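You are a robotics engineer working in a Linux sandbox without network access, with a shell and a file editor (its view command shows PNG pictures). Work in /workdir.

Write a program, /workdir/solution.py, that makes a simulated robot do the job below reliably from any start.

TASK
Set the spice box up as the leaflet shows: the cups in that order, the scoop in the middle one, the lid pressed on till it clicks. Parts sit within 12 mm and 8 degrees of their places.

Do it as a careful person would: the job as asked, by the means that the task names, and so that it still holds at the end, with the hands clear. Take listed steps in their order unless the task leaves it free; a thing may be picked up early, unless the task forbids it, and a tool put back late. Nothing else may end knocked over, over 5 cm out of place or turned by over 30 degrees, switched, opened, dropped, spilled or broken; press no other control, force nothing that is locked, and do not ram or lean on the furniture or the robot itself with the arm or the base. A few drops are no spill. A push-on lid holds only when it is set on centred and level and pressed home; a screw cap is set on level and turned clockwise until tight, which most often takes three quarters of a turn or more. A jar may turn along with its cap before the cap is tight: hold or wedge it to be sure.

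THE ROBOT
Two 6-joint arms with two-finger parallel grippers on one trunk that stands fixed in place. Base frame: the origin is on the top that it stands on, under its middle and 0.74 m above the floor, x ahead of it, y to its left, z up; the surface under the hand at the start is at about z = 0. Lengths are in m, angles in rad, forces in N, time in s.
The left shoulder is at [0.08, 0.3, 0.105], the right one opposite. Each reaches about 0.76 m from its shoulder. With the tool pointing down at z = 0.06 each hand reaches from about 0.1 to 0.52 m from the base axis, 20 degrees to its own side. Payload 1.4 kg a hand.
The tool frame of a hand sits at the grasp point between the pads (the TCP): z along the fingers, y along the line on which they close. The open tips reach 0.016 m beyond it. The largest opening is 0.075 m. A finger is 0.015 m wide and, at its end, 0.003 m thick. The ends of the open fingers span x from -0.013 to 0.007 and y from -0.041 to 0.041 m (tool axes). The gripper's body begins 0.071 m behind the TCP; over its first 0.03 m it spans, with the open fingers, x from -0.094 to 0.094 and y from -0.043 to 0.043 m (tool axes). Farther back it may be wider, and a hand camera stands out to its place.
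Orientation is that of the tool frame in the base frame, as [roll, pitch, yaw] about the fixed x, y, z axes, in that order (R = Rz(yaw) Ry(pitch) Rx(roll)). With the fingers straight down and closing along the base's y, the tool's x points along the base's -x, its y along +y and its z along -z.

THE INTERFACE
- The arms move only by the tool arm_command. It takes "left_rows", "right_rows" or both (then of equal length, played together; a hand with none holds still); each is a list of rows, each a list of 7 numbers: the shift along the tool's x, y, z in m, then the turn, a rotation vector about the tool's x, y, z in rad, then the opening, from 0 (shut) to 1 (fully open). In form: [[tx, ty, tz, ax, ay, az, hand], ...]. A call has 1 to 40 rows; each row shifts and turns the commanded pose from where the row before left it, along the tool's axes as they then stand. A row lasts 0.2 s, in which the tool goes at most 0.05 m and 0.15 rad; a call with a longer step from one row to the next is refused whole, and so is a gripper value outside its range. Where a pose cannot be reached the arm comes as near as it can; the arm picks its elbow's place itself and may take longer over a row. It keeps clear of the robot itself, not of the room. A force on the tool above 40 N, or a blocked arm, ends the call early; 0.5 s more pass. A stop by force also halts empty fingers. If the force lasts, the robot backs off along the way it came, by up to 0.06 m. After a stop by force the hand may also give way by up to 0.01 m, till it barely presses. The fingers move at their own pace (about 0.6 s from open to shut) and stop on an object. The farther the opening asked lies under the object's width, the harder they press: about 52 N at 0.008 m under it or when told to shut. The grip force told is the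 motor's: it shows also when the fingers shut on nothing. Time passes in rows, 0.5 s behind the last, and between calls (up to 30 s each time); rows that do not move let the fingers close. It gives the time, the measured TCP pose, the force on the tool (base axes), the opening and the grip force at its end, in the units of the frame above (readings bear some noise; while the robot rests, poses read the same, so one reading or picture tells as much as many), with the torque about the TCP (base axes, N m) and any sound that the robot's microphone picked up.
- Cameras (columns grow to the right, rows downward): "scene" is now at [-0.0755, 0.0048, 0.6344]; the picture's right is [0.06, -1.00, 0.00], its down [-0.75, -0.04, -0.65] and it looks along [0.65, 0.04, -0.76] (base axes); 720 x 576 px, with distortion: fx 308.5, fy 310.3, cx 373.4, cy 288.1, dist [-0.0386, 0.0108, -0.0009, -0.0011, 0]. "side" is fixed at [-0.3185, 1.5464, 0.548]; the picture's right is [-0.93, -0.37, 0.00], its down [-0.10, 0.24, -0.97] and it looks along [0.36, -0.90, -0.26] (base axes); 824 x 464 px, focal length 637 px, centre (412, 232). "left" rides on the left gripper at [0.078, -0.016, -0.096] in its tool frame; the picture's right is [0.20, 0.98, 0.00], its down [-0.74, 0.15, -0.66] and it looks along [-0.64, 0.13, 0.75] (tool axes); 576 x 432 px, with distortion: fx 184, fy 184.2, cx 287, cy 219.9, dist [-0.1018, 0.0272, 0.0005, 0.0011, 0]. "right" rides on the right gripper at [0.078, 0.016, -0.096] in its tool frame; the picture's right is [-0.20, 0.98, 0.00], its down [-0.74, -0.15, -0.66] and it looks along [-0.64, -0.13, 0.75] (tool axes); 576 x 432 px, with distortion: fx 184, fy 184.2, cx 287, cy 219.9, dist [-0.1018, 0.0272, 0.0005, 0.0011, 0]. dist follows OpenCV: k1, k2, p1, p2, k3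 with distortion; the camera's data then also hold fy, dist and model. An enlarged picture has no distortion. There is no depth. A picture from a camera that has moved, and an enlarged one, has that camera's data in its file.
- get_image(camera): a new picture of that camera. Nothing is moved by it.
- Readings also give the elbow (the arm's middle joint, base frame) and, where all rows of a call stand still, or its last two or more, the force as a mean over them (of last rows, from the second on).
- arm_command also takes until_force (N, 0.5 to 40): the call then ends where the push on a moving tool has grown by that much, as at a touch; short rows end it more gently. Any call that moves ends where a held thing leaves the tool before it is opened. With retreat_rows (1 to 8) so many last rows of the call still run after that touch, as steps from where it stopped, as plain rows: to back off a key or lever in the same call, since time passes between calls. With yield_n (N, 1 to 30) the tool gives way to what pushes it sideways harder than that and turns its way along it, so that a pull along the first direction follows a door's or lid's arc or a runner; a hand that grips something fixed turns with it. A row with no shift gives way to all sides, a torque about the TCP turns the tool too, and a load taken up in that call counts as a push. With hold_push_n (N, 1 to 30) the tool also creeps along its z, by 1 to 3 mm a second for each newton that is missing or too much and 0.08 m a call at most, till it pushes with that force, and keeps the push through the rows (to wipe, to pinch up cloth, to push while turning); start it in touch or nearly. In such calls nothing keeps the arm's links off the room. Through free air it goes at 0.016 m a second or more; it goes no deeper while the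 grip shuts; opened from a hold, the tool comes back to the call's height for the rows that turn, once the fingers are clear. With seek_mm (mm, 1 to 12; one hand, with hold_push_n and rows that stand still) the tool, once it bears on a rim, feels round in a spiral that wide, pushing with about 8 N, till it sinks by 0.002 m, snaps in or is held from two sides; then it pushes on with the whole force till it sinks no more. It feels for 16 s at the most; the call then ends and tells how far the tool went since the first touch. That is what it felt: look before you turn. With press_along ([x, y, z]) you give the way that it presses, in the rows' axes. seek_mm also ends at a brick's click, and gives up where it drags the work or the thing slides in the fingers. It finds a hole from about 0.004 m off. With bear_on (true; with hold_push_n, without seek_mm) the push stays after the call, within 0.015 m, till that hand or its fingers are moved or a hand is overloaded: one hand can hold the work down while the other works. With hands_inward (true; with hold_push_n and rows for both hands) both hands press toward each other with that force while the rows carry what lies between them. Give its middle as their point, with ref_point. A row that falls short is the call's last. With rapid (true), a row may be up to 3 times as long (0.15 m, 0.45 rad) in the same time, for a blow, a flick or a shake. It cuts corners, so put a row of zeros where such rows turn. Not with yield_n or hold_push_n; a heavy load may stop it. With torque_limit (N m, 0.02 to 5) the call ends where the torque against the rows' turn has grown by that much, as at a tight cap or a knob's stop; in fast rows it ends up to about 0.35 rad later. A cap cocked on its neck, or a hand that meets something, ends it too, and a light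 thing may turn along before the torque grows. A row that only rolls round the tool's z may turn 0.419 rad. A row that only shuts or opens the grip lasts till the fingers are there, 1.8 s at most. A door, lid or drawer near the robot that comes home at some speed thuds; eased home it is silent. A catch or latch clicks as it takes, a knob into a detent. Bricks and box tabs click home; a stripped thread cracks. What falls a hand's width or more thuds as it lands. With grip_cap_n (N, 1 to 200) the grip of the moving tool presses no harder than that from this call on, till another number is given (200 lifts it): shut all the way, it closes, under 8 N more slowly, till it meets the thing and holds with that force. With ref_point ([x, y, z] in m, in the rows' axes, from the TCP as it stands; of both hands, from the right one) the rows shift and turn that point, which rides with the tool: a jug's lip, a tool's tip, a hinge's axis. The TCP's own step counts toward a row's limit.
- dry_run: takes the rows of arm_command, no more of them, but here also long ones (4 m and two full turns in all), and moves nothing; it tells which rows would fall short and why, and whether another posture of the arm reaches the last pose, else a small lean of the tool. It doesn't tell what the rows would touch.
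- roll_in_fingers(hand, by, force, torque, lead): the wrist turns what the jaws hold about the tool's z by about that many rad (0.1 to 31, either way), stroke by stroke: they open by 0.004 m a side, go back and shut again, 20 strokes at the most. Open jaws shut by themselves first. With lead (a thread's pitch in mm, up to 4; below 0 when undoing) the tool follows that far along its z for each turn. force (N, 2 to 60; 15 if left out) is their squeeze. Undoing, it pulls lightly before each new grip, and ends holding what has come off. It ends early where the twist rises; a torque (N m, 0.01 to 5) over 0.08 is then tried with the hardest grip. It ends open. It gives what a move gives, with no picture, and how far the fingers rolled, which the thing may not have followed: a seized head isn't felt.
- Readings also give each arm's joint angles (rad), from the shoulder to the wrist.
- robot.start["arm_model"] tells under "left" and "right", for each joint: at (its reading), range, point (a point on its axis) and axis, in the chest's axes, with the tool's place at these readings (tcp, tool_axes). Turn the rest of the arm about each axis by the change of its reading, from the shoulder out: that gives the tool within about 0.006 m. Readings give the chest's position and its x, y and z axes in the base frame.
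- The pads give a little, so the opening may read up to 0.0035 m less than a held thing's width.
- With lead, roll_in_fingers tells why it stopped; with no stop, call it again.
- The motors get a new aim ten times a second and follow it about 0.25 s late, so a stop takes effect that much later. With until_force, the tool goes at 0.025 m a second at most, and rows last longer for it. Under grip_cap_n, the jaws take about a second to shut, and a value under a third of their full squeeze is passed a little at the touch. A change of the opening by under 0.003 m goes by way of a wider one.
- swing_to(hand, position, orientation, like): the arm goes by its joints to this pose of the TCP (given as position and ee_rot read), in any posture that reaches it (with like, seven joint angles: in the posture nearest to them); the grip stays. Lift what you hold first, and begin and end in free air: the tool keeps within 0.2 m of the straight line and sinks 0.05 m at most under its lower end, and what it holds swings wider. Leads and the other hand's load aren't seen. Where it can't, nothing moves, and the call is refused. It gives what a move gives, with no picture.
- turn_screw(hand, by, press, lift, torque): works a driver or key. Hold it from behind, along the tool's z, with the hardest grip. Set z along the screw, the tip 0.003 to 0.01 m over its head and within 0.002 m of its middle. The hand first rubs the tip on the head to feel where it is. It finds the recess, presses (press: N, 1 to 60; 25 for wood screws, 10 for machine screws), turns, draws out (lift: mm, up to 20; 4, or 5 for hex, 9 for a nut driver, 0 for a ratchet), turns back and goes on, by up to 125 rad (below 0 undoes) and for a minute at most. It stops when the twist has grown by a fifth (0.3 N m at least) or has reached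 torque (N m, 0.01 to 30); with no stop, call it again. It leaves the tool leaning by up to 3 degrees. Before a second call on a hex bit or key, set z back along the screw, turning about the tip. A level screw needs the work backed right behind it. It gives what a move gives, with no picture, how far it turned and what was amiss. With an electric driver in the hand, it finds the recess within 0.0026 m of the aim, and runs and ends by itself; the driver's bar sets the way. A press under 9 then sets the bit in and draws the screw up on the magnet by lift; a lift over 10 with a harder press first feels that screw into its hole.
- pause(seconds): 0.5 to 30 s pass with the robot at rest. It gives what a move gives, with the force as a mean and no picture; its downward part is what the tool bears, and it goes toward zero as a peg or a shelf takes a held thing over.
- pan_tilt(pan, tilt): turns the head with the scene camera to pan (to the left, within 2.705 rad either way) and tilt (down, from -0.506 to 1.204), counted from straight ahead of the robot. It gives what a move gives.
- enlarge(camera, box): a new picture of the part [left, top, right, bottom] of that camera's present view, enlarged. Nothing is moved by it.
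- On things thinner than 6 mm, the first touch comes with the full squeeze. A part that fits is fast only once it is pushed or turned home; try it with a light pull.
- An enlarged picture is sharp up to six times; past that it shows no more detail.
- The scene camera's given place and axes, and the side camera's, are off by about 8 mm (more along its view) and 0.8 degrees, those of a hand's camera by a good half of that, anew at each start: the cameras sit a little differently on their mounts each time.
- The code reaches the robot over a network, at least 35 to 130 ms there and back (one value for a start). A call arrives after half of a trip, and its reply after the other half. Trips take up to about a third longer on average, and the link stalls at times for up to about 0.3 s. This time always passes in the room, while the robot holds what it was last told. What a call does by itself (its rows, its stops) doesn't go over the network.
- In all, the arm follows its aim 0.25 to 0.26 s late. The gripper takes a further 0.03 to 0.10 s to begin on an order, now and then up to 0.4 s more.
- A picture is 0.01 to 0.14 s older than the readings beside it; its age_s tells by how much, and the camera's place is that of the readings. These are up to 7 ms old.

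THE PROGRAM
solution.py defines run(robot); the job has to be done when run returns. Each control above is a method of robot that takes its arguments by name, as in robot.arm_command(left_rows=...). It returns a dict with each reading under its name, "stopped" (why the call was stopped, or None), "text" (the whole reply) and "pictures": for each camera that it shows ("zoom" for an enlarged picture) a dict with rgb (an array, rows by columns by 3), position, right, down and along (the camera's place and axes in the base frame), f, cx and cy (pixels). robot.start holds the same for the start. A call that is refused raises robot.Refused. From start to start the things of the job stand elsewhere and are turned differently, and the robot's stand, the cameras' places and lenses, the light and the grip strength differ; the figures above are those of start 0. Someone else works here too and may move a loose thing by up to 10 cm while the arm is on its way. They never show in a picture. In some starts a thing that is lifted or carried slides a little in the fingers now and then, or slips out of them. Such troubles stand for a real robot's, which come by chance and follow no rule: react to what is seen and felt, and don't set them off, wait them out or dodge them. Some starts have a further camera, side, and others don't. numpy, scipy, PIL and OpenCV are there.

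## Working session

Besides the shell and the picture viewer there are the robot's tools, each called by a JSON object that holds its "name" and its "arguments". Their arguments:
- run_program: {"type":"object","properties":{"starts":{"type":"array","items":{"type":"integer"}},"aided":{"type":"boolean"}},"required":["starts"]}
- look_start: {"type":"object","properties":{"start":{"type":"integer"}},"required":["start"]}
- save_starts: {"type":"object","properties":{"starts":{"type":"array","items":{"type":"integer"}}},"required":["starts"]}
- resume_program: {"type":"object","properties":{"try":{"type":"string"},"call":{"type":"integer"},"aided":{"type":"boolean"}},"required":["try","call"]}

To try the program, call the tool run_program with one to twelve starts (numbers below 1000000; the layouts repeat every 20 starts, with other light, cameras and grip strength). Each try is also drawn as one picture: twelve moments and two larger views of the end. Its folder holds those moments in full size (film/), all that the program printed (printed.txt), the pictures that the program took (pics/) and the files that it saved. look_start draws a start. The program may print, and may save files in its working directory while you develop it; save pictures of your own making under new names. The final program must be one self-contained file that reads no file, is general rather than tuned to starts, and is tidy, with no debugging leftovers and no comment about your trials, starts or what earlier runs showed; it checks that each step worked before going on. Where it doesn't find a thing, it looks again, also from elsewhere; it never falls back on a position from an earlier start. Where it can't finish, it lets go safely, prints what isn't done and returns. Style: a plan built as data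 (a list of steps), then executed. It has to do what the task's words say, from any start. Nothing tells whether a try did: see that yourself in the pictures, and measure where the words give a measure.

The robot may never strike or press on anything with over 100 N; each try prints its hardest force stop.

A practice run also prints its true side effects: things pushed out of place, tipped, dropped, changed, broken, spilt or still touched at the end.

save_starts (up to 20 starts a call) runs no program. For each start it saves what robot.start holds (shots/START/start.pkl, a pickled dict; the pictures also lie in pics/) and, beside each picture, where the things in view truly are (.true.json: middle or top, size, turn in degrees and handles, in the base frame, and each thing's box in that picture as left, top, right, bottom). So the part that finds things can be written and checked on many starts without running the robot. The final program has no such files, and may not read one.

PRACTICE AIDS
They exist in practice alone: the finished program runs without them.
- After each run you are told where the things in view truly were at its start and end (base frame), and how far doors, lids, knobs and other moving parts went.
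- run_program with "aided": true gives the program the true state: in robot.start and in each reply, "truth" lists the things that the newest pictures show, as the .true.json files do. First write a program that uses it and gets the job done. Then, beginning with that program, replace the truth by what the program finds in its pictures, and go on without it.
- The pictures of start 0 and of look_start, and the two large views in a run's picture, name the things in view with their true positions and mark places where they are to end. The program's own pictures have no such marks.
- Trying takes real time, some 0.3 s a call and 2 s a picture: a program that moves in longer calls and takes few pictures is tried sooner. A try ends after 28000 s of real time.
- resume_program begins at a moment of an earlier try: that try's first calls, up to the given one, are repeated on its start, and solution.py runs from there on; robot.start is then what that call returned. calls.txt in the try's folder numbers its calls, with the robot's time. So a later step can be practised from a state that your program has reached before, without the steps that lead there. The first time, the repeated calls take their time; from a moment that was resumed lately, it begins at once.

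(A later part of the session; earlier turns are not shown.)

```bash
cd /workdir && cat src/c_arm.py
```

```text
# ---------------------------------------------------------------- the arms

class Chain:
    """The kinematics of one arm."""
    JOINTS = [0, 1, 3, 4, 5, 6]

    def __init__(self, model, chest):
        self.home = np.array(model["at"])[self.JOINTS]
        self.limits = np.array(model["range"])[self.JOINTS] + [0.025, -0.025]
        self.limits[2, 0] = 0.45
        self.points = np.array(model["point"])[self.JOINTS] + chest
        self.spins = unit(np.array(model["axis"])[self.JOINTS])
        self.tool = np.array(model["tcp"]) + chest, proper(np.array(model["tool_axes"]).T)
        self.foot = at_height(self.points[0], 0.0)

    def forward(self, joints):
        axes, shift = np.eye(3), np.zeros(3)
        spins, points = np.empty((6, 3)), np.empty((6, 3))
        for i in range(6):
            spins[i], points[i] = axes @ self.spins[i], axes @ self.points[i] + shift
            step = turn(spins[i] * (joints[i] - self.home[i]))
            axes, shift = step @ axes, step @ (shift - points[i]) + points[i]
        place = axes @ self.tool[0] + shift
        return place, axes @ self.tool[1], np.vstack([np.cross(spins, place - points).T, spins.T])

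    def solve(self, place, axes):
        """The joints for the nearest pose that the arm reaches; the attitude gives way before the place."""
        azimuth = bearing(place - self.foot)
        joints = self.home.copy()
        joints[0] = azimuth * self.spins[0, 2]
        joints[5] = wrap(attitude_angles(axes)[0] - azimuth) * self.spins[5, 2]
        joints = np.clip(joints, *self.limits.T)
        weights = np.array([1, 1, 1, 0.02, 0.02, 0.02])
        for _ in range(40):
            here, held, slopes = self.forward(joints)
            miss = np.r_[place - here, cv2.Rodrigues(axes @ held.T)[0].ravel()] * weights
            slopes = slopes * weights[:, None]
            for _ in range(3):
                step = np.linalg.solve(slopes.T @ slopes + 2e-6 * np.eye(6), slopes.T @ miss)
                stuck = np.abs(np.clip(joints + step, *self.limits.T) - joints) < 1e-9
                if not slopes[:, stuck].any():
                    break
                slopes[:, stuck] = 0
            if np.abs(step).max() < 2e-4:
                break
            joints = np.clip(joints + step * min(1, 0.4 / np.abs(step).max()), *self.limits.T)
        return joints

    def nearest(self, place, axes):
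        return self.forward(self.solve(place, axes))[:2]

    def shortfall(self, place, axes):
        """By how much (rad) the attitude must give way; a place out of reach counts as much more."""
        here, held = self.nearest(place, axes)
        return length(turn_vector(held @ axes.T)) + 30 * length(here - place)

    def influence(self, joints):
        """How the arm's errors shift and turn the tool: each joint's offset, the sag of three, and what is left."""
        here, home = (np.hstack([slopes, slopes[:, 1:4] * slopes[2, 1:4]])
                      for slopes in (self.forward(joints)[2], self.forward(self.home)[2]))
        here[:3] -= home[:3]
        return np.hstack([here, np.eye(6)[:, :5]])


def finger_edges(gap):
    """The outer edges and tips of both fingers as the hand's camera sees them, in tool axes."""
    lines = [([7, 1.9, 10.8], [7, 5.9, -12.9], 12), ([7, 5.9, -13.9], [7, 16.0, -38.7], 10),
             ([7, 0.2, 12.3], [7, 1.0, 12.3], 4)]
    points, tangents = [], []
    for side, (a, b, count) in itertools.product((-1, 1), lines):
        points.append((np.linspace(a, b, count) * 1e-3 + [0, gap / 2, 0]) * [1, side, 1])
        tangents.append(np.tile(unit(np.subtract(b, a)) * [side, 1, side], (count, 1)))
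    return np.vstack(points), np.vstack(tangents)


class Arm:
    """One arm with its gripper and its camera.

    The readings are off by centimetres and degrees.  A Kalman filter learns their errors from
    the rims that the camera measures: tool is its pose in the room's frame, aim in that of the readings.
    """
    ERRORS = np.array([0.015, 0.03, 0.03, 0.05, 0.03, 0.03] + [0.05] * 3 + [0.01, 0.01, 0.003] + [0.005] * 2)
    DRIFT = np.array([0.0] * 9 + [0.001] * 3 + [0.008] * 2)

    def __init__(self, robot, side):
        self.robot, self.side = robot, side
        self.chain = Chain(robot.start["arm_model"][side], np.array(robot.start["chest position"]))
        self.foot = self.chain.foot
        self.errors, self.doubt, self.levelled = np.zeros(len(self.ERRORS)), np.diag(self.ERRORS ** 2), False
        self.note(robot.start)
        self.aim = place, axes = self.read_pose
        self.opening, self.sounds, self.calibrated = 1.0, "", False
        self.lens = robot.start["pictures"][side]
        seen = View(self.lens)
        self.eye = axes.T @ (seen.place - place), axes.T @ seen.axes

    def note(self, reading):
        self.reading, self.gap = reading, reading[self.side + "_grip_width"]
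        self.force = np.array(reading[self.side + "_ft_force"])
        self.joints = np.array(reading[self.side + "_joint angles"])[Chain.JOINTS]
        self.read_pose = place, axes = (np.array(reading[self.side + "_position"]),
                                        Rotation.from_euler("xyz", reading[self.side + "_ee_rot"]).as_matrix())
        error = self.chain.influence(self.joints) @ self.errors
        self.tool = Solid(place + error[:3], turn(error[3:]) @ axes)

    def as_read(self, place, axes):
        """What the readings show when the tool is at a pose."""
        read = place, axes
        for _ in range(2):
            error = self.chain.influence(self.chain.solve(*read)) @ self.errors
            read = place - error[:3], turn(-error[3:]) @ axes
        return read

    def learn(self, found, known):
        """Learns from a level thing that was just measured, and whose place is known.  Gives it as it lies then."""
        seen, miss = self.tool.relative(found), known - found.centre
        slopes = self.chain.influence(self.joints)
        slopes = np.vstack([slopes[:3] + np.cross(slopes[3:].T, found.centre - self.tool.centre).T, slopes[3:5]])
        self.doubt = self.doubt + np.diag(self.DRIFT ** 2)
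        across = max(0.004, 0.3 * length(miss[:2]))
        noise = np.diag(np.array([across, across, 0.002, 0.002, 0.002]) ** 2)
        gain = self.doubt @ slopes.T @ np.linalg.inv(slopes @ self.doubt @ slopes.T + noise)
        self.errors = self.errors + gain @ np.r_[miss, np.cross(found.normal, UP)[:2]]
        self.doubt = self.doubt - gain @ slopes @ self.doubt
        self.levelled = True
        self.note(self.reading)
        return self.tool.carrying(seen)

    def rows(self, poses):
        rows, start = [], self.aim
        for place, axes in poses:
            rows.append([*(start[1].T @ (place - start[0])), *turn_vector(start[1].T @ axes), self.opening])
            start = place, axes
        return [[float(value) for value in row] for row in rows]

    def command(self, rows, **options):
        self.note(self.robot.arm_command(**{self.side + "_rows": rows}, **options))
        self.sounds += str(self.reading.get("heard", ""))
        stopped = self.reading["stopped"] or self.reading.get(self.side + " hand out of reach, approached as far as the arm can")
        if stopped:
            self.aim = self.read_pose
        return stopped

    def follow(self, poses, pace, **options):
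        """Moves the aim through the poses, by pace (m) a row at most, and lets the links come to rest.

        Gives the reason if it was stopped.
        """
        steps, last = [], self.aim
        for place, axes in (self.chain.nearest(*pose) for pose in poses):
            swing = turn_vector(axes @ last[1].T)
            count = int(max(length(place - last[0]) / pace, length(swing) / 0.14)) + 1
            steps += [(last[0] + (place - last[0]) * k / count, turn(swing * k / count) @ last[1])
                      for k in range(1, count + 1)]
            last = place, axes
        steps += [last] * SETTLING_ROWS
        for first in range(0, len(steps), 40):
            batch = steps[first:first + 40]
            stopped = self.command(self.rows(batch), **options)
            if stopped:
                return stopped
            self.aim = batch[-1]
            if length(self.aim[0] - self.read_pose[0]) > 0.03:
                self.aim = self.read_pose
                return "the arm fell short"
        return None

    def shift(self, vector, pace=0.015, **options):
        return self.follow([(self.aim[0] + vector, self.aim[1])], pace, **options)

    def corrected(self, point, goal, axes):
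        """The aim that brings a point of the tool to its goal, if the arm trails it as it does now."""
        wanted, (place, held) = self.as_read(goal - axes @ point, axes), self.read_pose
        place, axes = self.aim[0] + wanted[0] - place, wanted[1] @ held.T @ self.aim[1]
        reached = self.chain.nearest(place, axes)[1]
        return place + (axes - reached) @ point, reached

    def approach(self, point, goal, axes):
        """Brings a point of the tool to its goal with a run-up, so that friction and play always lie the same way."""
        aim = self.corrected(point, goal, axes)
        joints = self.chain.solve(*aim)
        way = np.ones(6)
        way[1:4] = np.sign(np.linalg.solve(self.chain.forward(joints)[2], [0, 0, -1, 0, 0, 0]))[1:4]
        before = self.chain.forward(joints - way * RUN_UP)[:2]
        return self.follow([before, before, aim], 0.012)

    def lower(self, point, goal, axes):
        """Lowers a point of the tool to its goal, or till it bears on something.  Gives by how much it stays short."""
        short = (self.tool.at(point) - goal)[2]
        for _ in range(3):
            before = short
            stopped = self.follow([self.corrected(point, goal, axes)], 0.012, until_force=TOUCH)
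            short = (self.tool.at(point) - goal)[2]
            if short < 0.0015 or before - short < 0.002 or stopped and "force" not in stopped:
                break
        return short

    def arc(self, start, end):
        """Poses from start to end that swing round the arm's foot, but no farther ahead or aside than the two."""
        def polar(place, axes):
            out = place - self.foot
            yaw, tilt, lean = attitude_angles(axes)
            return np.array([bearing(out), length(out[:2]), out[2], wrap(yaw - bearing(out)), tilt, lean])
        a, b = polar(*start), polar(*end)
        change = b - a
        way = length([change[0] * max(a[1], b[1]), change[1], change[2]])
        count = int(max(way / 0.03, length([change[0] + change[3], change[4], change[5]]) / 0.125)) + 1
        ahead = max(start[0][0], end[0][0], self.foot[0] + 0.27) - self.foot[0]
        aside = max(abs(start[0][1] - self.foot[1]), abs(end[0][1] - self.foot[1]), 0.3)
        poses = []
        for azimuth, radius, z, roll, tilt, lean in np.linspace(a, b, count + 1)[1:]:
            radius = min(radius, ahead / max(np.cos(azimuth), 1e-3), aside / max(abs(np.sin(azimuth)), 1e-3))
            poses.append((self.foot + heading(azimuth) * radius + z * UP, attitude(azimuth + roll, tilt, lean)))
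        return poses

    def route(self, place, axes):
        """The way to a pose: out of the far side and away from the foot first, into them last."""
        def gate(place, axes):
            out = at_height(place - self.foot, 0.0)
            share = min(1.0, (OPEN_GROUND - self.foot[0]) / max(out[0], 1e-3))
            return place + out * (max(share, 0.2 / length(out)) - 1), axes
        end = self.as_read(place, axes)
        stops = [self.aim, end]
        if abs(bearing(place - self.foot) - bearing(self.aim[0] - self.foot)) > 0.15:
            stops[1:1] = gate(*self.aim), gate(*end)
        return [pose for a, b in zip(stops, stops[1:]) for pose in self.arc(a, b)]

    def travel(self, place, axes, pace=0.04):
        return self.follow(self.route(place, axes), pace)

    def is_clear(self, place, axes):
        """Whether the arm can go down to a pose without meeting the robot."""
        poses = self.route(at_height(place, CARRY_HEIGHT), axes)[::-3][::-1]
        poses += [self.as_read(place + above * UP, axes) for above in (0.06, 0.03, 0.0)]
        rows = self.rows([self.chain.nearest(*pose) for pose in poses])
        report = self.robot.dry_run(**{self.side + "_rows": rows}).get(self.side + " hand would fall short", "")
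        return all(int(row) <= len(rows) - 3 for row in re.findall(r"\d+", report.split("(")[0]))

    def set_gap(self, gap, **options):
        self.opening = float(np.clip(gap / FULL_GAP, 0, 1))
        return self.command([[0, 0, 0, 0, 0, 0, self.opening]], **options)

    def drag(self, vector):
        """Wipes along a level vector with a light push."""
        place, axes = self.aim
        poses = [(place + share * vector, axes) for share in np.clip(np.linspace(-0.5, 1.3, 19), 0, 1)]
        if not self.command(self.rows(poses), hold_push_n=3, press_along=[float(value) for value in -axes[2]]):
            self.aim = at_height(place + vector, self.read_pose[0][2]), axes

    def press(self):
        """Pushes down step by step till something snaps or the push is as hard as it may be, and eases off again."""
        start = self.aim
        for _ in range(12):
            if "snap" in self.sounds or self.force[2] > PRESS or self.shift(-0.002 * UP):
                break
            log("    press", self.force, self.tool.centre * 1000, "true", in_tin("lid"))
        self.follow([start], 0.012)
        return "snap" in self.sounds

    def placed(self, picture):
        return View(picture, self.tool.at(self.eye[0]), self.tool.axes @ self.eye[1])

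    def enlarge(self, box):
        return self.robot.enlarge(camera=self.side, box=box)["pictures"]["zoom"]

    def look(self, centre, radius):
        """A picture from the hand that shows a level disc."""
        return self.placed(self.enlarge(box_around(self.placed(self.lens), circle(centre, UP, radius)[0], 4)))

    def calibrate(self):
        """Finds where the camera sits against the fingers, from their outline open and shut."""
        views, edges = [], []
        box = box_around(self.placed(self.lens), self.tool.at(finger_edges(FULL_GAP)[0]), 14)
        for gap in (0.0, FULL_GAP):
            self.set_gap(gap)
            views.append(View(self.enlarge(box), *self.eye))
            edges.append(finger_edges(self.gap))
        view = views[1]
        detector = Steps(np.linalg.norm(view.image - views[0].image, axis=2), 3.0)
        points, tangents = (np.vstack(part) for part in zip(*edges))
        trials = []
        for far in np.arange(-0.015, 0.0151, 0.003):
            along = far * unit(-view.place)
            shift, score = best_shift(detector, *view.outline(points + along, tangents), 45)
            moved = view.place + view.ray(view.pixel(along) + shift) * length(along - view.place)
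            trials.append((score, np.r_[moved, 0, 0, 0]))
        x, seen = fit_curve(view, detector, lambda x: (points @ turn(x[3:]).T + x[:3], tangents),
                            max(trials, key=lambda t: t[0])[1], [0.01] * 3 + [0.005] * 3)
        log("calibrate", self.side, x * 1000, seen.mean())
        self.calibrated = seen.mean() > 0.6
        if self.calibrated:
            self.eye = turn(-x[3:]) @ (self.eye[0] - x[:3]), turn(-x[3:]) @ self.eye[1]
        return self.calibrated


def box_around(view, points, margin):
    """A box in the picture, of the picture's own shape, that holds the points."""
    pixels = view.pixel(points)
    low, high = pixels.min(0) - margin, pixels.max(0) + margin
    size = view.size * np.clip(max((high - low) / view.size), 0.12, 1.0)
    corner = np.clip((low + high - size) / 2, 0, view.size - size)
    return [int(value) for value in (*corner, *(corner + size))]
```

```bash
cd /workdir && cat src/d_plan.py src/e_survey.py
```

```text
# ---------------------------------------------------------------- choosing grips

# A way to hold a thing: the point of it that comes between the pads, and how far under that the fingertips go; the
# way that the hand faces, from the thing's x (None if it is round); where along the fingertips it is held; its width.
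Grip = namedtuple("Grip", "cost point depth facing slide width opening")
# A kind of thing: how to measure it, the share of its edges that must show, its size, and the ways to hold it.
Kind = namedtuple("Kind", "find least radius height squeeze grips")
# An upright cylinder that the hand must keep off; with a bore it is a wall.
Obstacle = namedtuple("Obstacle", "top radius bore", defaults=(0.0,))
# How a hand stands to take or leave a thing.
Stance = namedtuple("Stance", "cost arm grip tilt yaw")

CUP_GRIPS = [Grip(cost, (0, 0, 0), 0.012, None, slide, 0.055, opening)
             for cost, slide, opening in ((0, 0.004, 0.072), (0.6, 0, 0.072), (1.6, -0.004, 0.072), (2, 0.002, 0.061))]
CUP = Kind(find_cup, 0.5, CUP_RADIUS, CUP_HEIGHT, 10, CUP_GRIPS)
HANDLE_GRIPS = [Grip(cost, (x, 0, 0), 0.006, facing, 0, 0.0075, opening)
                for facing in (np.pi, 0) for cost, x, opening in ((0, 0.02, 0.016), (1, 0.022, 0.013))]
BOWL_GRIPS = [Grip(1 + 100 * abs(slide), (0, 0, 0), 0.006, facing, slide, 0.024, 0.032)
              for facing in np.radians([180, 0, 45, -45, 135, -135]) for slide in (0, -0.004, 0.004)]
LENGTH_GRIPS = [Grip(1 + 100 * abs(slide), (0.01, 0, 0), 0.006, facing, slide, 0.044, 0.054)
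                for facing in (np.pi / 2, -np.pi / 2) for slide in (0, -0.003, 0.004)]
IN_BOWL = [Grip(0, (0, 0, 0), 0.012, facing, 0.001, 0.0, 0.0) for facing in (np.pi, 0)]
SCOOP = Kind(find_scoop, 0.5, HANDLE_END, SCOOP_HEIGHT, 15, HANDLE_GRIPS + BOWL_GRIPS + LENGTH_GRIPS)
LID = Kind(find_knob, 0.5, KNOB, LID_HEIGHT, 50, [Grip(0, (0, 0, 0), 0.017, None, 0, 0.032, 0.055)])
KINDS = dict(dict.fromkeys(CUPS, CUP), scoop=SCOOP, lid=LID)

TILTS = sorted(np.radians([-15, -8, 0, 8, 14, 20, 25, 30, 35, 40, 45, 50, 55]), key=lambda tilt: abs(tilt - 0.33))
YAWS = np.radians(np.arange(-180, 180, 10))
WORST, COLLISION = 14, 12


def finger_points(gap):
    points = [[x, gap / 2 + max(0.003, 0.0014 + 0.16 * up, 0.4 * up - 0.006), FINGERTIP[2] - up]
              for up in (0, 0.003, 0.006, 0.009, 0.012, 0.016, 0.02, 0.026, 0.035, 0.05)
              for x in np.linspace(-0.007 - up, 0.007, 7)]
    return np.vstack([points, np.multiply(points, [1, -1, 1])])


def body_points(gap):
    """The corners of the hand's camera, of its body and of the fingers' roots."""
    rows = [(0.086, -0.089, 0.03), (0.099, -0.105, 0.03), (0.05, -0.11, 0.03), (0.007, -0.071, 0.05), (-0.094, -0.071, 0.05)]
    rows += [(x, -0.052, gap / 2 + 0.034) for x in (0.007, -0.025, -0.06, -0.09)]
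    return np.array([[x, y, z] for x, z, half in rows for y in np.linspace(-half, half, 5)])


def clearance(points, obstacles):
    """The least distance of any of the points from the obstacles."""
    if not obstacles:
        return np.inf
    tops, radii, bores = map(np.array, zip(*obstacles))
    offsets = points[:, None] - tops
    out = radial(offsets)
    return np.maximum(np.maximum(out - radii, bores - out), offsets[..., 2]).min()


def from_robot(points, arm):
    """How far points keep out of the zones round the head's post and the arms' feet in which a hand may be blocked."""
    zones = (0.0, 0.08), (arm.foot, 0.125), (arm.foot * [1, -1, 1], 0.135)
    return min(np.min(radial(points - middle)) - radius for middle, radius in zones)


def grip_tip(grip):
    return FINGERTIP + [grip.slide, 0, 0]


def grip_point(pose, grip):
    return pose.at(np.array(grip.point)) - grip.depth * UP


class Site:
    """A thing's pose at which a hand is to take or leave it with one grip.

    Only at a site that cannot be avoided does the hand go near the robot itself, if a dry run lets it.
    """

    def __init__(self, pose, grip, gap, obstacles, leaflet, arms, cost, avoidable):
        self.point, self.grip, self.leaflet = grip_point(pose, grip), grip, leaflet
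        self.fingers, self.body = finger_points(gap), body_points(gap)
        self.yaws = YAWS if grip.facing is None else [pose.yaw + grip.facing]
        self.obstacles = [obstacle for obstacle in obstacles if radial(obstacle.top - self.point) < obstacle.radius + 0.15]
        self.arms = [arm for arm in arms if radial(self.point - arm.foot) < 0.68]
        self.cost, self.avoidable, self.queues = cost, avoidable, {}
        if grip in BOWL_GRIPS:
            self.obstacles += [Obstacle(pose.at(np.array([x, 0, 0])), HANDLE_HALF - 0.002) for x in (0.016, 0.02, 0.024)]
        if grip.facing is not None:
            self.cost += (grip.width * pose.axes[2] @ heading(grip.facing + np.pi / 2) / 0.003) ** 2

    def twist(self, arm, place, axes):
        """What it costs that the wrist is rolled."""
        roll = abs(wrap(attitude_angles(axes)[0] - bearing(self.point - arm.foot)))
        return 0.3 * roll ** 2 + (max(roll - 1.8, 0) / 0.08) ** 2

    def crowding(self, arm, place, axes):
        """What it costs that fingers and hand come near other things, or near the robot."""
        fingers, body = place + self.fingers @ axes.T, place + self.body @ axes.T
        beside = min(clearance(fingers, self.obstacles), from_leaflet(fingers, self.leaflet) - 0.003)
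        room = min(clearance(body, self.obstacles), from_leaflet(body, self.leaflet) + 0.01, body[:, 2].min())
        near = -from_robot(np.vstack([body, place]), arm)
        return ((max(0.004 - beside, 0) / 0.002) ** 2 + COLLISION * np.clip(-beside / 0.001, 0, 1)
                + (max(0.022 - room, 0) / 0.006) ** 2 + (max(near, 0) / 0.035) ** 2)

    def strain(self, arm, place, axes):
        """What it costs that the arm comes near the end of its reach."""
        out = heading(bearing(place - arm.foot))
        place, axes = arm.as_read(place + 0.008 * out, turn(0.05 * np.cross(UP, out)) @ axes)
        return sum((arm.chain.shortfall(place + rise * UP, axes) / allowed) ** 2 for rise, allowed in ((0, 0.02), (0.065, 0.04)))

    def blocking(self, arm, place, axes):
        if from_robot(np.vstack([place + self.body @ axes.T, place]), arm) > 0:
            return 0.0
        nearer = place - 0.004 * heading(bearing(place - arm.foot)) - 0.006 * UP
        return 0.0 if not self.avoidable and arm.is_clear(nearer, axes) else np.inf

    def stance(self, arm, tilt, limit):
        """The least costly way for an arm to stand here with this tilt, if it costs less than limit."""
        costs = self.twist, self.crowding, self.strain, self.blocking
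        queue = self.queues.setdefault((arm, tilt), [(self.cost, 0, yaw) for yaw in self.yaws])
        while arm in self.arms and queue[0][0] < limit:
            cost, stage, yaw = queue[0]
            if stage == len(costs):
                return Stance(cost, arm, self.grip, tilt, yaw)
            axes = attitude(yaw, tilt)
            cost += costs[stage](arm, self.point - axes @ grip_tip(self.grip), axes)
            heapq.heapreplace(queue, (cost, stage + 1, yaw))
        return None


def best_carry(sources, targets, limit=WORST):
    """The best stance in which to take a thing, with the cost of the whole carry.

    Sources and targets map grips to sites.  Arm and tilt stay the same, so that the thing stays upright.
    """
    best = None
    for tilt, grip in itertools.product(TILTS, [grip for grip in sources if grip in targets]):
        cost = grip.cost + ((tilt - 0.3) / 0.35) ** 2 + (max(tilt - 0.45, 0) / 0.11) ** 2
        for arm in sources[grip].arms:
            start = sources[grip].stance(arm, tilt, limit - cost)
            end = start and targets[grip].stance(arm, tilt, limit - cost - start.cost)
            if end:
                limit = cost + start.cost + end.cost
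                best = start._replace(cost=limit)
    return best

# ---------------------------------------------------------------- looking over the table

CELL = 0.001
TABLE = np.stack(np.meshgrid(np.arange(0.0, 0.7, CELL), np.arange(-0.76, 0.7, CELL), [0.0], indexing="ij"), -1)[:, :, 0]
TILES = [[left, top, left + 0.4, top + 0.4] for left in (0.0, 0.3, 0.6) for top in (0.2, 0.52)]


def from_above(views, images, z):
    """The images laid on a level plane; where several show a cell, the one that has it nearest its middle."""
    plan, best = None, np.zeros(TABLE.shape[:2])
    for view, image in zip(views, images):
        coarse = view.pixel(TABLE[::10, ::10] + [4.5 * CELL, 4.5 * CELL, z]).astype(np.float32)
        pixels = cv2.resize(coarse, None, fx=10, fy=10, interpolation=cv2.INTER_LINEAR)
        inset = np.minimum(pixels, view.size - 1 - pixels).min(-1)
        part = sample(image, pixels)
        plan = np.zeros_like(part) if plan is None else plan
        plan[inset > best], best = part[inset > best], np.maximum(best, inset)
    return plan


def shifted(plan, vector):
    matrix = np.array([[1, 0, -vector[1] / CELL], [0, 1, -vector[0] / CELL]])
    return cv2.warpAffine(plan, matrix, plan.shape[::-1], borderMode=cv2.BORDER_REPLICATE)


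def ring_scores(whiteness, radius):
    """How well a thin bright ring fits around each cell."""
    scores = np.zeros_like(whiteness)
    for way in map(heading, np.arange(24) * np.pi / 24):
        line = whiteness - np.maximum(shifted(whiteness, 0.003 * way), shifted(whiteness, -0.003 * way))
        line = blur(np.sqrt(np.clip(line, 0, 20)), 30 * radius)
        scores += shifted(line, radius * way) + shifted(line, -radius * way)
    return scores / 48


def spice_colour(view, top):
    """The colour of what a cup holds."""
    points = top + np.vstack([hoop(radius, -SPICE_DEPTH, 24)[0] for radius in (0.005, 0.01, 0.015, 0.02)])
    in_sight = radial(passing(view.place, points, top[2]) - top) < 0.021
    return np.median(sample(view.image, view.pixel(points[in_sight])), 0)


def spot_scores(plan, inner, outer):
    """By how much each cell stands out from its surroundings on nearly all sides."""
    plan = blur(plan, inner / CELL)
    around = np.sort([shifted(plan, outer * heading(angle)) for angle in np.arange(8) * np.pi / 4], 0)
    return plan - around[-2]


def tray_tint(image):
    """How blue or teal a picture is."""
    return (image[..., 1:].mean(2) - image[..., 0]) / (image.max(2) + 12)


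def colour_code(colour):
    red, green, blue = np.log(np.add(colour, 4.0))
    return np.array([red - green, blue - green, 0.35 * green])


class Survey:
    """One look over the table with the head's camera."""

    def __init__(self, robot, leaflet):
        self.robot = robot
        self.whole = View(robot.get_image(camera="scene")["pictures"]["scene"])
        self.tiles = [self.enlarge([int(value) for value in np.tile(self.whole.size, 2) * tile]) for tile in TILES]
        self.whiteness = self.plan(lambda image: image.min(2), TIN_HEIGHT - 0.004)
        self.leaflet = leaflet or self.find_leaflet()

    def enlarge(self, box):
        return View(self.robot.enlarge(camera="scene", box=box)["pictures"]["zoom"])

    def zoom(self, centre, radius):
        return self.enlarge(box_around(self.whole, circle(centre, UP, radius)[0], 4))

    def tile(self, point):
        return max(self.tiles, key=lambda view: np.minimum(view.pixel(point), view.size - view.pixel(point)).min())

    def plan(self, measure, z):
        return from_above(self.tiles, [measure(view.image) for view in self.tiles], z)

    def best_cells(self, scores, z, apart, count):
        """The places of the highest peaks of a plan, but for those in the leaflet's drawings."""
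        tops = (scores == cv2.dilate(scores, np.ones((15, 15)))) & (scores > 0)
        points = TABLE[tops] + z * UP
        points = points[peaks(points, scores[tops], apart, 4 * count)] if tops.any() else []
        return [point for point in points
                if not self.leaflet or from_leaflet(np.linspace(point, self.whole.place, 100), self.leaflet) > 0][:count]

    def rim(self, point, radius, sure):
        """The rim at a point, from a closer look if there is a doubt."""
        found = find_ring(self.tile(point), Solid(point), radius, 0.003, 0.0, 0.01, trust=0.003)
        if 0.45 < found.seen < sure:
            found = find_ring(self.zoom(point, radius + 0.02), Solid(point), radius, 0.003, 0.0, 0.01, trust=0.003)
        return self.lowered(found, point[2]).upright()

    def lowered(self, found, z):
        """A pose moved along the line of sight to the height that it is known to have."""
        return found._replace(centre=passing(self.whole.place, found.centre[None], z)[0])

    def tin(self):
        for point in self.best_cells(ring_scores(self.whiteness, TIN_RIM), TIN_HEIGHT, 0.03, 3):
            found = self.rim(point, TIN_RIM, 0.8)
            if found.seen > 0.55:
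                return {"tin": found}
        return {}

    def find_leaflet(self):
        """The middle of the white board's foot; its x points back, the way it leans."""
        side, rise = np.array([0, LEAFLET_HALF, 0]), 0.12 * np.array([np.tan(LEAFLET_LEAN), 0, 1])
        points, tangents = joined([stroke(rise - side, -side, 12), stroke(-side, side, 30), stroke(side, side + rise, 12)])
        whiteness = 60 * np.log(self.whole.image.min(2) + 30)
        cells, trials = TABLE[400:650:5, 300:1100:5].reshape(-1, 3), []
        for yaw in ticks(0.16, 0.02):
            axes = turn(yaw * UP)
            pixels = self.whole.pixel(cells[:, None] + points @ axes.T)
            normals = self.whole.outline(cells.mean(0) + points @ axes.T, tangents @ axes.T)[1]
            scores = np.sqrt(np.clip(Steps(whiteness, 4)(pixels, normals) / 25, 0, 1)).mean(1)
            trials.append(Solid(cells[np.argmax(scores)], axes, scores.max()))
        best = max(trials, key=lambda trial: trial.seen)
        return best if best.seen > 0.6 else None

    def cups(self, names):
        """The cups that show, told apart by their colours."""
        points = self.best_cells(ring_scores(self.whiteness, CUP_RIM), CUP_HEIGHT + TRAY_FLOOR / 2, 0.045, len(names) + 3)
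        rims = [rim for rim in (self.rim(point, CUP_RIM, 0.9) for point in points) if rim.seen > 0.62]
        costs = np.array([[length(colour_code(spice_colour(self.whole, rim.centre)) - colour_code(COLOURS[name]))
                           + 0.6 * (1 - rim.seen) for rim in rims] + [0.5] * len(names) for name in names])
        log("  survey cups", np.array([r.seen for r in rims]), np.array([costs[i, j] for i, j in zip(*linear_sum_assignment(costs))]))
        return {names[i]: rims[j] for i, j in zip(*linear_sum_assignment(costs)) if j < len(rims)}

    def lid(self):
        z = TRAY_FLOOR + LID_HEIGHT
        darkness = self.plan(lambda image: -np.log(image.max(2) + 10), z - 0.011)
        fits = [find_knob(self.tile(point), Solid(point), 0.025, 0.02)
                for point in self.best_cells(spot_scores(darkness, 0.006, 0.04), z, 0.04, 14)]
        for fit in sorted(fits, key=lambda fit: -fit.seen)[:3]:
            found = find_knob(self.zoom(fit.centre, 0.05), self.lowered(fit, z), 0.01, 0.05)
            log("  survey lid", fit.seen, found.seen, found.centre)
            if found.seen > 0.68 and abs(found.centre[2] - z) < 0.07:
                return {"lid": self.lowered(found, z).upright()}
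        return {}

    def scoop(self, cups):
        z = SCOOP_HEIGHT + TRAY_FLOOR / 2
        scores = spot_scores(self.plan(goldness, z), 0.005, 0.03)
        points = [point for point in self.best_cells(scores * (scores > 0.3), z, 0.04, 8)
                  if all(radial(passing(self.whole.place, point[None], cup[2]) - cup)[0] > CUP_RADIUS for cup in cups)]
        for point in points[:4]:
            found = find_scoop(self.zoom(point, 0.05), Solid(point), 0.02, 1.3)
            log("  survey scoop", found.seen, found.centre)
            if found.seen > 0.72 and abs(found.centre[2] - z) < 0.04:
                return {"scoop": self.lowered(found, z)}
        return {}

    def tray_rim(self, point):
        """Points along the top of a tray's rim, where it passes near a point."""
        away = radial(TABLE - point)
        tint = blur(self.plan(tray_tint, 0.008), 1) * (away < 0.075)
        patches = cv2.findContours(np.uint8(tint > max(0.25, 0.65 * tint.max())), cv2.RETR_EXTERNAL, cv2.CHAIN_APPROX_SIMPLE)
        patches = [patch for patch in patches[0] if cv2.contourArea(patch) * CELL ** 2 > 0.0002]
        tray = np.zeros(away.shape, np.uint8)
        if patches:
            cv2.fillConvexPoly(tray, cv2.convexHull(np.vstack(patches)), 1)
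        inset = cv2.distanceTransform(tray, cv2.DIST_L2, 5) * CELL
        return TABLE[(np.abs(inset - TRAY_RIM / 2) < CELL / 2) & (away < 0.055)][::2] + TRAY_HEIGHT * UP

    def bare_spots(self):
        """Places with nothing but the table top or a tray's floor around them."""
        colours = from_above([self.whole], [self.whole.image], 0.0)
        plan = np.log(colours + 10)
        hues = blur(plan - plan.mean(2, keepdims=True), 3)
        inside = (np.abs(TABLE[..., 0] - 0.28) < 0.16) & (np.abs(TABLE[..., 1]) < 0.36)
        edges = np.abs(blur(plan, 1.5) - blur(plan, 5)).mean(2) > 0.03
        table = np.linalg.norm(hues - np.median(hues[:250][inside[:250]], 0), axis=2) < 0.12
        tray = blur(tray_tint(colours), 3) > 0.25
        room = cv2.distanceTransform(np.uint8(~edges & (table | tray)), cv2.DIST_L2, 5) * CELL * inside
        points, room = TABLE[::10, ::10].reshape(-1, 3), room[::10, ::10].ravel()
        return [points[i] for i in peaks(points, np.where(room > 0.045, room, -np.inf), 0.045, 40)]
```

```bash
cd /workdir && sed -n 1,270p src/f_work.py
```

```text
# ---------------------------------------------------------------- the work

# What is in the fingers, how it was taken, its pose in tool axes, and whether it would not go into its place so.
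Load = namedtuple("Load", "name stance held awkward", defaults=(False,))

# Where the cups' rims belong, from the middle of the tin's.
SUNK = (TIN_FLOOR + CUP_HEIGHT - TIN_HEIGHT) * UP
SLOTS = {MIDDLE: SUNK, **{name: SUNK + RING_RADIUS * heading(-index * np.pi / 3) for index, name in enumerate(RING)}}
# The scoop lies across the middle cup, on the spice, its handle to the right.
SCOOP_IN_CUP = Solid(np.array([0, (HANDLE_END - BOWL) / 2, SCOOP_HEIGHT - SPICE_DEPTH]), turn(-np.pi / 2 * UP))
# Where an arm waits: its azimuth to its own side, and its reach.  A load stays over the table.
AWAY, ACROSS, AHEAD = (2.4, 0.44), (-0.9, 0.44), (0.0, 0.22)
# Where the left and the right arm wait while the head looks, and how far the head turns.
LOOKOUTS = [(AWAY, AWAY, 0.0), (AWAY, ACROSS, 0.0), (ACROSS, AWAY, 0.0), (AWAY, AWAY, 0.4), (AWAY, AWAY, -0.4)]


class Bench:
    """The two arms and what is known of the things: their poses, and in seated those in the tin, in the tin's axes."""

    def __init__(self, robot):
        self.robot = robot
        self.arms = [Arm(robot, "left"), Arm(robot, "right")]
        self.poses, self.seated, self.spots, self.tray_rim = {}, {}, [], []
        self.leaflet, self.load, self.parked, self.spoilt = None, None, {}, []
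        self.head = self.first_head = tuple(robot.start["head pan, tilt"])
        self.clicked = False

    # ------------------------------------------------------------ moving about

    def carries(self, arm):
        return self.load is not None and self.load.stance.arm is arm

    def go(self, arm, place, axes):
        stopped = arm.travel(place, axes, 0.03 if self.carries(arm) else 0.04)
        if stopped:
            raise Trouble(f"the {arm.side} arm was stopped on its way: {stopped}")

    def rise(self, arm):
        missing = CARRY_HEIGHT - arm.tool.centre[2]
        stopped = missing > 0.004 and arm.shift(missing * UP)
        if stopped:
            raise Trouble(f"the {arm.side} arm was stopped as it rose: {stopped}")

    def park(self, arm, berth=AWAY):
        tilt, height = 0.55, 0.18
        if self.carries(arm):
            berth, tilt, height = AHEAD if berth == AWAY else berth, self.load.stance.tilt, CARRY_HEIGHT
        if self.parked.get(arm) != berth:
            yaw = berth[0] * np.sign(arm.foot[1])
            self.parked.pop(arm, None)
            self.rise(arm)
            self.go(arm, arm.foot + berth[1] * heading(yaw) + height * UP, attitude(yaw, tilt))
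            self.parked[arm] = berth

    def use(self, arm):
        """Clears the way for an arm; the first time, it learns its errors from the tin."""
        for other in self.arms:
            if other is not arm:
                self.park(other)
        self.parked.pop(arm, None)
        if not arm.levelled:
            out = at_height(self.known("tin").centre - arm.foot, 0.0)
            self.go(arm, arm.foot + np.clip(length(out) - 0.07, 0.2, 0.44) * unit(out) + 0.15 * UP, attitude(bearing(out), 0.42))
            self.sight_tin(arm, 0.05, 0.13)
            self.sight_tin(arm)

    def hover(self, stance, point):
        axes = attitude(stance.yaw, stance.tilt)
        self.use(stance.arm)
        self.go(stance.arm, at_height(point - axes @ grip_tip(stance.grip), CARRY_HEIGHT), axes)

    # ------------------------------------------------------------ seeing from the head

    def known(self, name):
        if name not in self.poses:
            raise Trouble(f"the {name} is nowhere to be seen")
        return self.poses[name]

    def survey(self):
        """Looks over the table, with the arms and the head elsewhere as long as a loose thing is missing."""
        due = KINDS if all(map(self.is_done, CUPS)) else [*CUPS, "lid"]
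        things = [name for name in ["tin", *due] if not self.load or name != self.load.name]
        found, self.spots = {}, []
        for *berths, pan in LOOKOUTS:
            for arm, berth in sorted(zip(self.arms, berths), key=lambda pair: pair[1] != AWAY):
                self.park(arm, berth)
            head = self.first_head[0] + pan, self.first_head[1]
            if head != self.head:
                self.robot.pan_tilt(pan=head[0], tilt=head[1])
                self.head = head
            look = Survey(self.robot, self.leaflet)
            self.leaflet = look.leaflet
            self.spots = self.spots or look.bare_spots()
            if "tin" not in found:
                found.update(look.tin())
            for name, pose in look.cups([name for name in things if name in CUPS]).items():
                if name not in found and all(radial(pose.centre - found[cup].centre) > 0.04 for cup in CUPS if cup in found):
                    found[name] = pose
            if "lid" in things and "lid" not in found:
                found.update(look.lid())
            if "scoop" in things and "scoop" not in found and "scoop" not in self.seated:
                found.update(look.scoop([found[name].centre for name in CUPS if name in found]))
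                self.tray_rim = look.tray_rim(found["scoop"].centre) if "scoop" in found else []
            if self.leaflet and "tin" in found and all(name in found or name in self.seated for name in things):
                break
        if not self.leaflet:
            raise Trouble("the leaflet is nowhere to be seen")
        self.take_stock(found)

    def take_stock(self, found):
        """Takes over what the head found; the cups in the tin tell how the tin is turned."""
        self.poses = dict(found)
        tin = self.known("tin")
        inside = {name: tin.relative(found[name]) for name in CUPS
                  if name in found and radial(found[name].centre - tin.centre) < TIN_INSIDE}
        turns = [heading(bearing(inside[name].centre) - bearing(self.seated[name].centre))
                 for name in RING if name in inside and name in self.seated]
        self.poses["tin"] = tin = tin._replace(axes=turn(bearing(np.sum(turns, 0)) * UP) if turns else np.eye(3))
        self.seated = {name: pose for name, pose in self.seated.items() if name not in found}
        self.seated.update({name: Solid(at_height(tin.own(found[name].centre), SUNK[2])) for name in inside})
        self.place_seated()
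        log("SURVEY", *["%s %s" % (n[:4], off_truth(n, p)) for n, p in self.poses.items()], "seated", list(self.seated), "spots", len(self.spots))

    def place_seated(self):
        """Turns the tin's axes to fit the ring of cups as it stands, and gives the things in it their poses."""
        turns = [wrap(bearing(self.seated[name].centre) - bearing(SLOTS[name])) for name in RING if name in self.seated]
        ring = Solid(np.zeros(3), turn(np.mean([angle for angle in turns if abs(angle) < 0.2] or [0]) * UP))
        self.poses["tin"] = self.poses["tin"].carrying(ring)
        self.seated = {name: ring.relative(pose) if name == "scoop" else Solid(ring.own(pose.centre))
                       for name, pose in self.seated.items()}
        self.poses.update({name: self.poses["tin"].carrying(pose) for name, pose in self.seated.items()})

    # ------------------------------------------------------------ seeing from the hand

    def sight(self, arm, name, guess, search, slant):
        """Measures a loose thing."""
        kind = KINDS[name]
        found = kind.find(arm.look(guess.centre, kind.radius + search + 0.004), guess, search, slant)
        log("  sight", name, found.seen, (found.centre - guess.centre) * 1000, np.degrees(found.normal[:2]), "z %.1f" % (1000 * found.centre[2]), "true", off_truth(name, found))
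        if found.seen < kind.least or length(found.centre - guess.centre) > 2 * search:
            raise Trouble(f"the hand's camera does not find the {name} where it was")
        if kind is SCOOP:
            return found
        if found.slant > 0.2:
            raise Trouble(f"the {name} does not stand upright")
        if kind is LID:
            found = found.upright()
        on_top = found.centre[2] - self.poses[name].centre[2] > 0.025
        return found if on_top else arm.learn(found, self.poses[name].centre)

    def seated_cups(self):
        return {name: pose.centre for name, pose in self.seated.items() if name in CUPS}

    def sight_tin(self, arm, search=0.02, slant=0.04):
        """Measures the tin and the cups in it from where all of its rim shows.  Gives the cups that showed."""
        known, cups = self.known("tin"), self.seated_cups()
        view = arm.look(known.centre, TIN_RIM + search + 0.008)
        tin = find_ring(view, known, TIN_RIM, search, 0.8 * search, slant, list(cups.values()))
        log("  sight tin", tin.seen, (tin.centre - known.centre) * 1000, np.degrees(tin.normal[:2]), np.degrees(tin.yaw))
        if tin.seen < 0.45 + 0.05 * len(cups) or tin.slant > 0.22:
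            raise Trouble("the hand's camera does not find the tin where it was")
        return self.accept_tin(arm, view, tin)

    def track_tin(self, arm, around, radius):
        """Measures the tin anew from close by, with whatever rims show around a point."""
        known = self.poses["tin"]
        view = arm.look(around, radius)
        tin = find_ring(view, known, TIN_RIM, 0.008, 0.005, 0.01, list(self.seated_cups().values()), 0.004)
        log("    track", tin.seen, (tin.centre - known.centre) * 1000, np.degrees(tin.normal[:2]), np.degrees(tin.yaw))
        if tin.seen < 0.3:
            raise Trouble("the tin is no longer under the hand")
        self.accept_tin(arm, view, tin)

    def accept_tin(self, arm, view, tin):
        shown = []
        for name, offset in self.seated_cups().items():
            cup = find_ring(view, tin.carrying(Solid(offset)), CUP_RIM, 0.007, 0.0, 0.003, trust=0.0004)
            if cup.seen > 0.38:
                self.seated[name] = Solid(at_height(tin.own(cup.centre), SUNK[2]))
                shown.append(name)
        self.poses["tin"] = arm.learn(tin, at_height(self.poses["tin"].centre, TIN_HEIGHT)).upright()
        self.place_seated()
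        return shown

    def overlook(self, stance):
        self.hover(stance, self.known("tin").centre - 0.065 * heading(stance.yaw))
        return self.sight_tin(stance.arm)

    def is_held(self):
        return -0.0045 < self.load.stance.arm.gap - self.load.stance.grip.width < 0.003

    def measure_load(self):
        """Measures how the thing sits in the fingers, since it may slide, unless the camera has it edge on."""
        name, stance, held, _ = self.load
        arm, kind = stance.arm, KINDS[name]
        if not self.is_held():
            raise Trouble(f"the {name} is not in the fingers")
        known = arm.tool.carrying(held)
        if held.own(arm.eye[0])[2] < 0.025:
            return
        found = kind.find(arm.look(known.centre, kind.radius + 0.01), known, 0.007, 0.12)
        log("    held", name, found.seen, "gap", arm.gap * 1000, (arm.tool.own(found.centre) - held.centre) * 1000, np.degrees(turn_vector(held.axes.T @ arm.tool.relative(found).axes)), "true", off_truth(name, found))
        if found.seen > (0.6 if kind is SCOOP else 0.4):
            self.load = self.load._replace(held=arm.tool.relative(found))

    # ------------------------------------------------------------ where things go

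    def slot(self, name):
        """A thing's place in the tin's axes.  A cup gives way a little to those that are in."""
        if name == "lid":
            return Solid(LID_PROUD * UP)
        if name == "scoop":
            return self.seated[MIDDLE].carrying(SCOOP_IN_CUP)
        trials = SLOTS[name] + [[x, y, 0] for x in ticks(0.005, 0.00025) for y in ticks(0.005, 0.00025)]
        gaps = [TIN_INSIDE - CUP_RADIUS - radial(trials)]
        gaps += [radial(trials - centre) - 2 * CUP_RADIUS for other, centre in self.seated_cups().items() if other != name]
        costs = 0.2 * radial(trials - SLOTS[name]) ** 2 + (np.maximum(0.0025 - np.array(gaps), 0) ** 2).sum(0)
        return Solid(trials[np.argmin(costs)])

    def is_done(self, name):
        if name == "lid":
            return self.clicked
        if name not in self.seated:
            return False
        if name == "scoop":
            miss = self.slot(name).relative(self.seated[name])
            return length(miss.centre) < 0.008 and length(turn_vector(miss.axes)) < np.radians(6)
        return radial(self.seated[name].centre - SLOTS[name]) < 0.007

    def obstacles(self, name):
        obstacles = [Obstacle(top, TRAY_RIM / 2) for top in self.tray_rim if name == "scoop"]
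        for other, pose in self.poses.items():
            if other == "tin":
                obstacles.append(Obstacle(pose.centre, TIN_RIM + 0.002, TIN_INSIDE))
            elif other == "lid" != name:
                obstacles += [Obstacle(pose.centre, KNOB), Obstacle(pose.centre - KNOB_HEIGHT * UP, LID_RADIUS)]
            elif other != name:
                hollow = (name, other) == ("scoop", MIDDLE)
                obstacles.append(Obstacle(pose.centre, KINDS[other].radius, hollow * (CUP_RIM - RIM_WIDTH / 2)))
        return obstacles

    def sites(self, name, pose, taking, grips=None, avoidable=False):
        """The sites for taking or leaving a thing.  Beside the leaflet only that side's arm goes."""
        x, y, _ = self.leaflet.own(pose.centre)
        arms, obstacles = [arm for arm in self.arms if x < -0.025 or y * arm.foot[1] > 0], self.obstacles(name)
        return {grip: Site(pose, grip, grip.opening if taking else grip.width + 0.004, obstacles, self.leaflet, arms,
                           4 * self.spoilt.count(grip) if pose is self.poses.get(name) else 0, avoidable)
                for grip in grips or KINDS[name].grips}

    def targets(self, name):
        return self.sites(name, self.known("tin").carrying(self.slot(name)), False, HANDLE_GRIPS if name == "scoop" else None)

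    def rests(self, name):
        """Poses in which a thing would stand on the bare table, those near the tin first."""
        kind, obstacles = KINDS[name], self.obstacles(name)
        room = 0.012 + (LID_RADIUS if kind is LID else kind.radius)
        spots = sorted(self.spots, key=lambda spot: radial(spot - self.known("tin").centre))
        return [Solid(spot + (kind.height + TRAY_FLOOR / 2) * UP, turn(yaw * UP)) for spot in spots
                if from_robot(spot, self.arms[0]) > 0.05 and all(radial(spot - top) > radius + room for top, radius, _ in obstacles)
                for yaw in (YAWS[::3] if kind is SCOOP else [0.0])]

    def plan_detour(self, name, first_leg, limit):
        """The first leg's stance and the rest by way of which a thing comes to its place at the least cost."""
        targets, best = self.targets(name), None
        for rest in self.rests(name):
            leg = first_leg(rest, limit)
            onward = leg and best_carry(targets, self.sites(name, rest, True, list(targets), True), min(WORST, limit - leg.cost))
            if onward:
                best, limit = (leg, rest), leg.cost + onward.cost - 0.2
```

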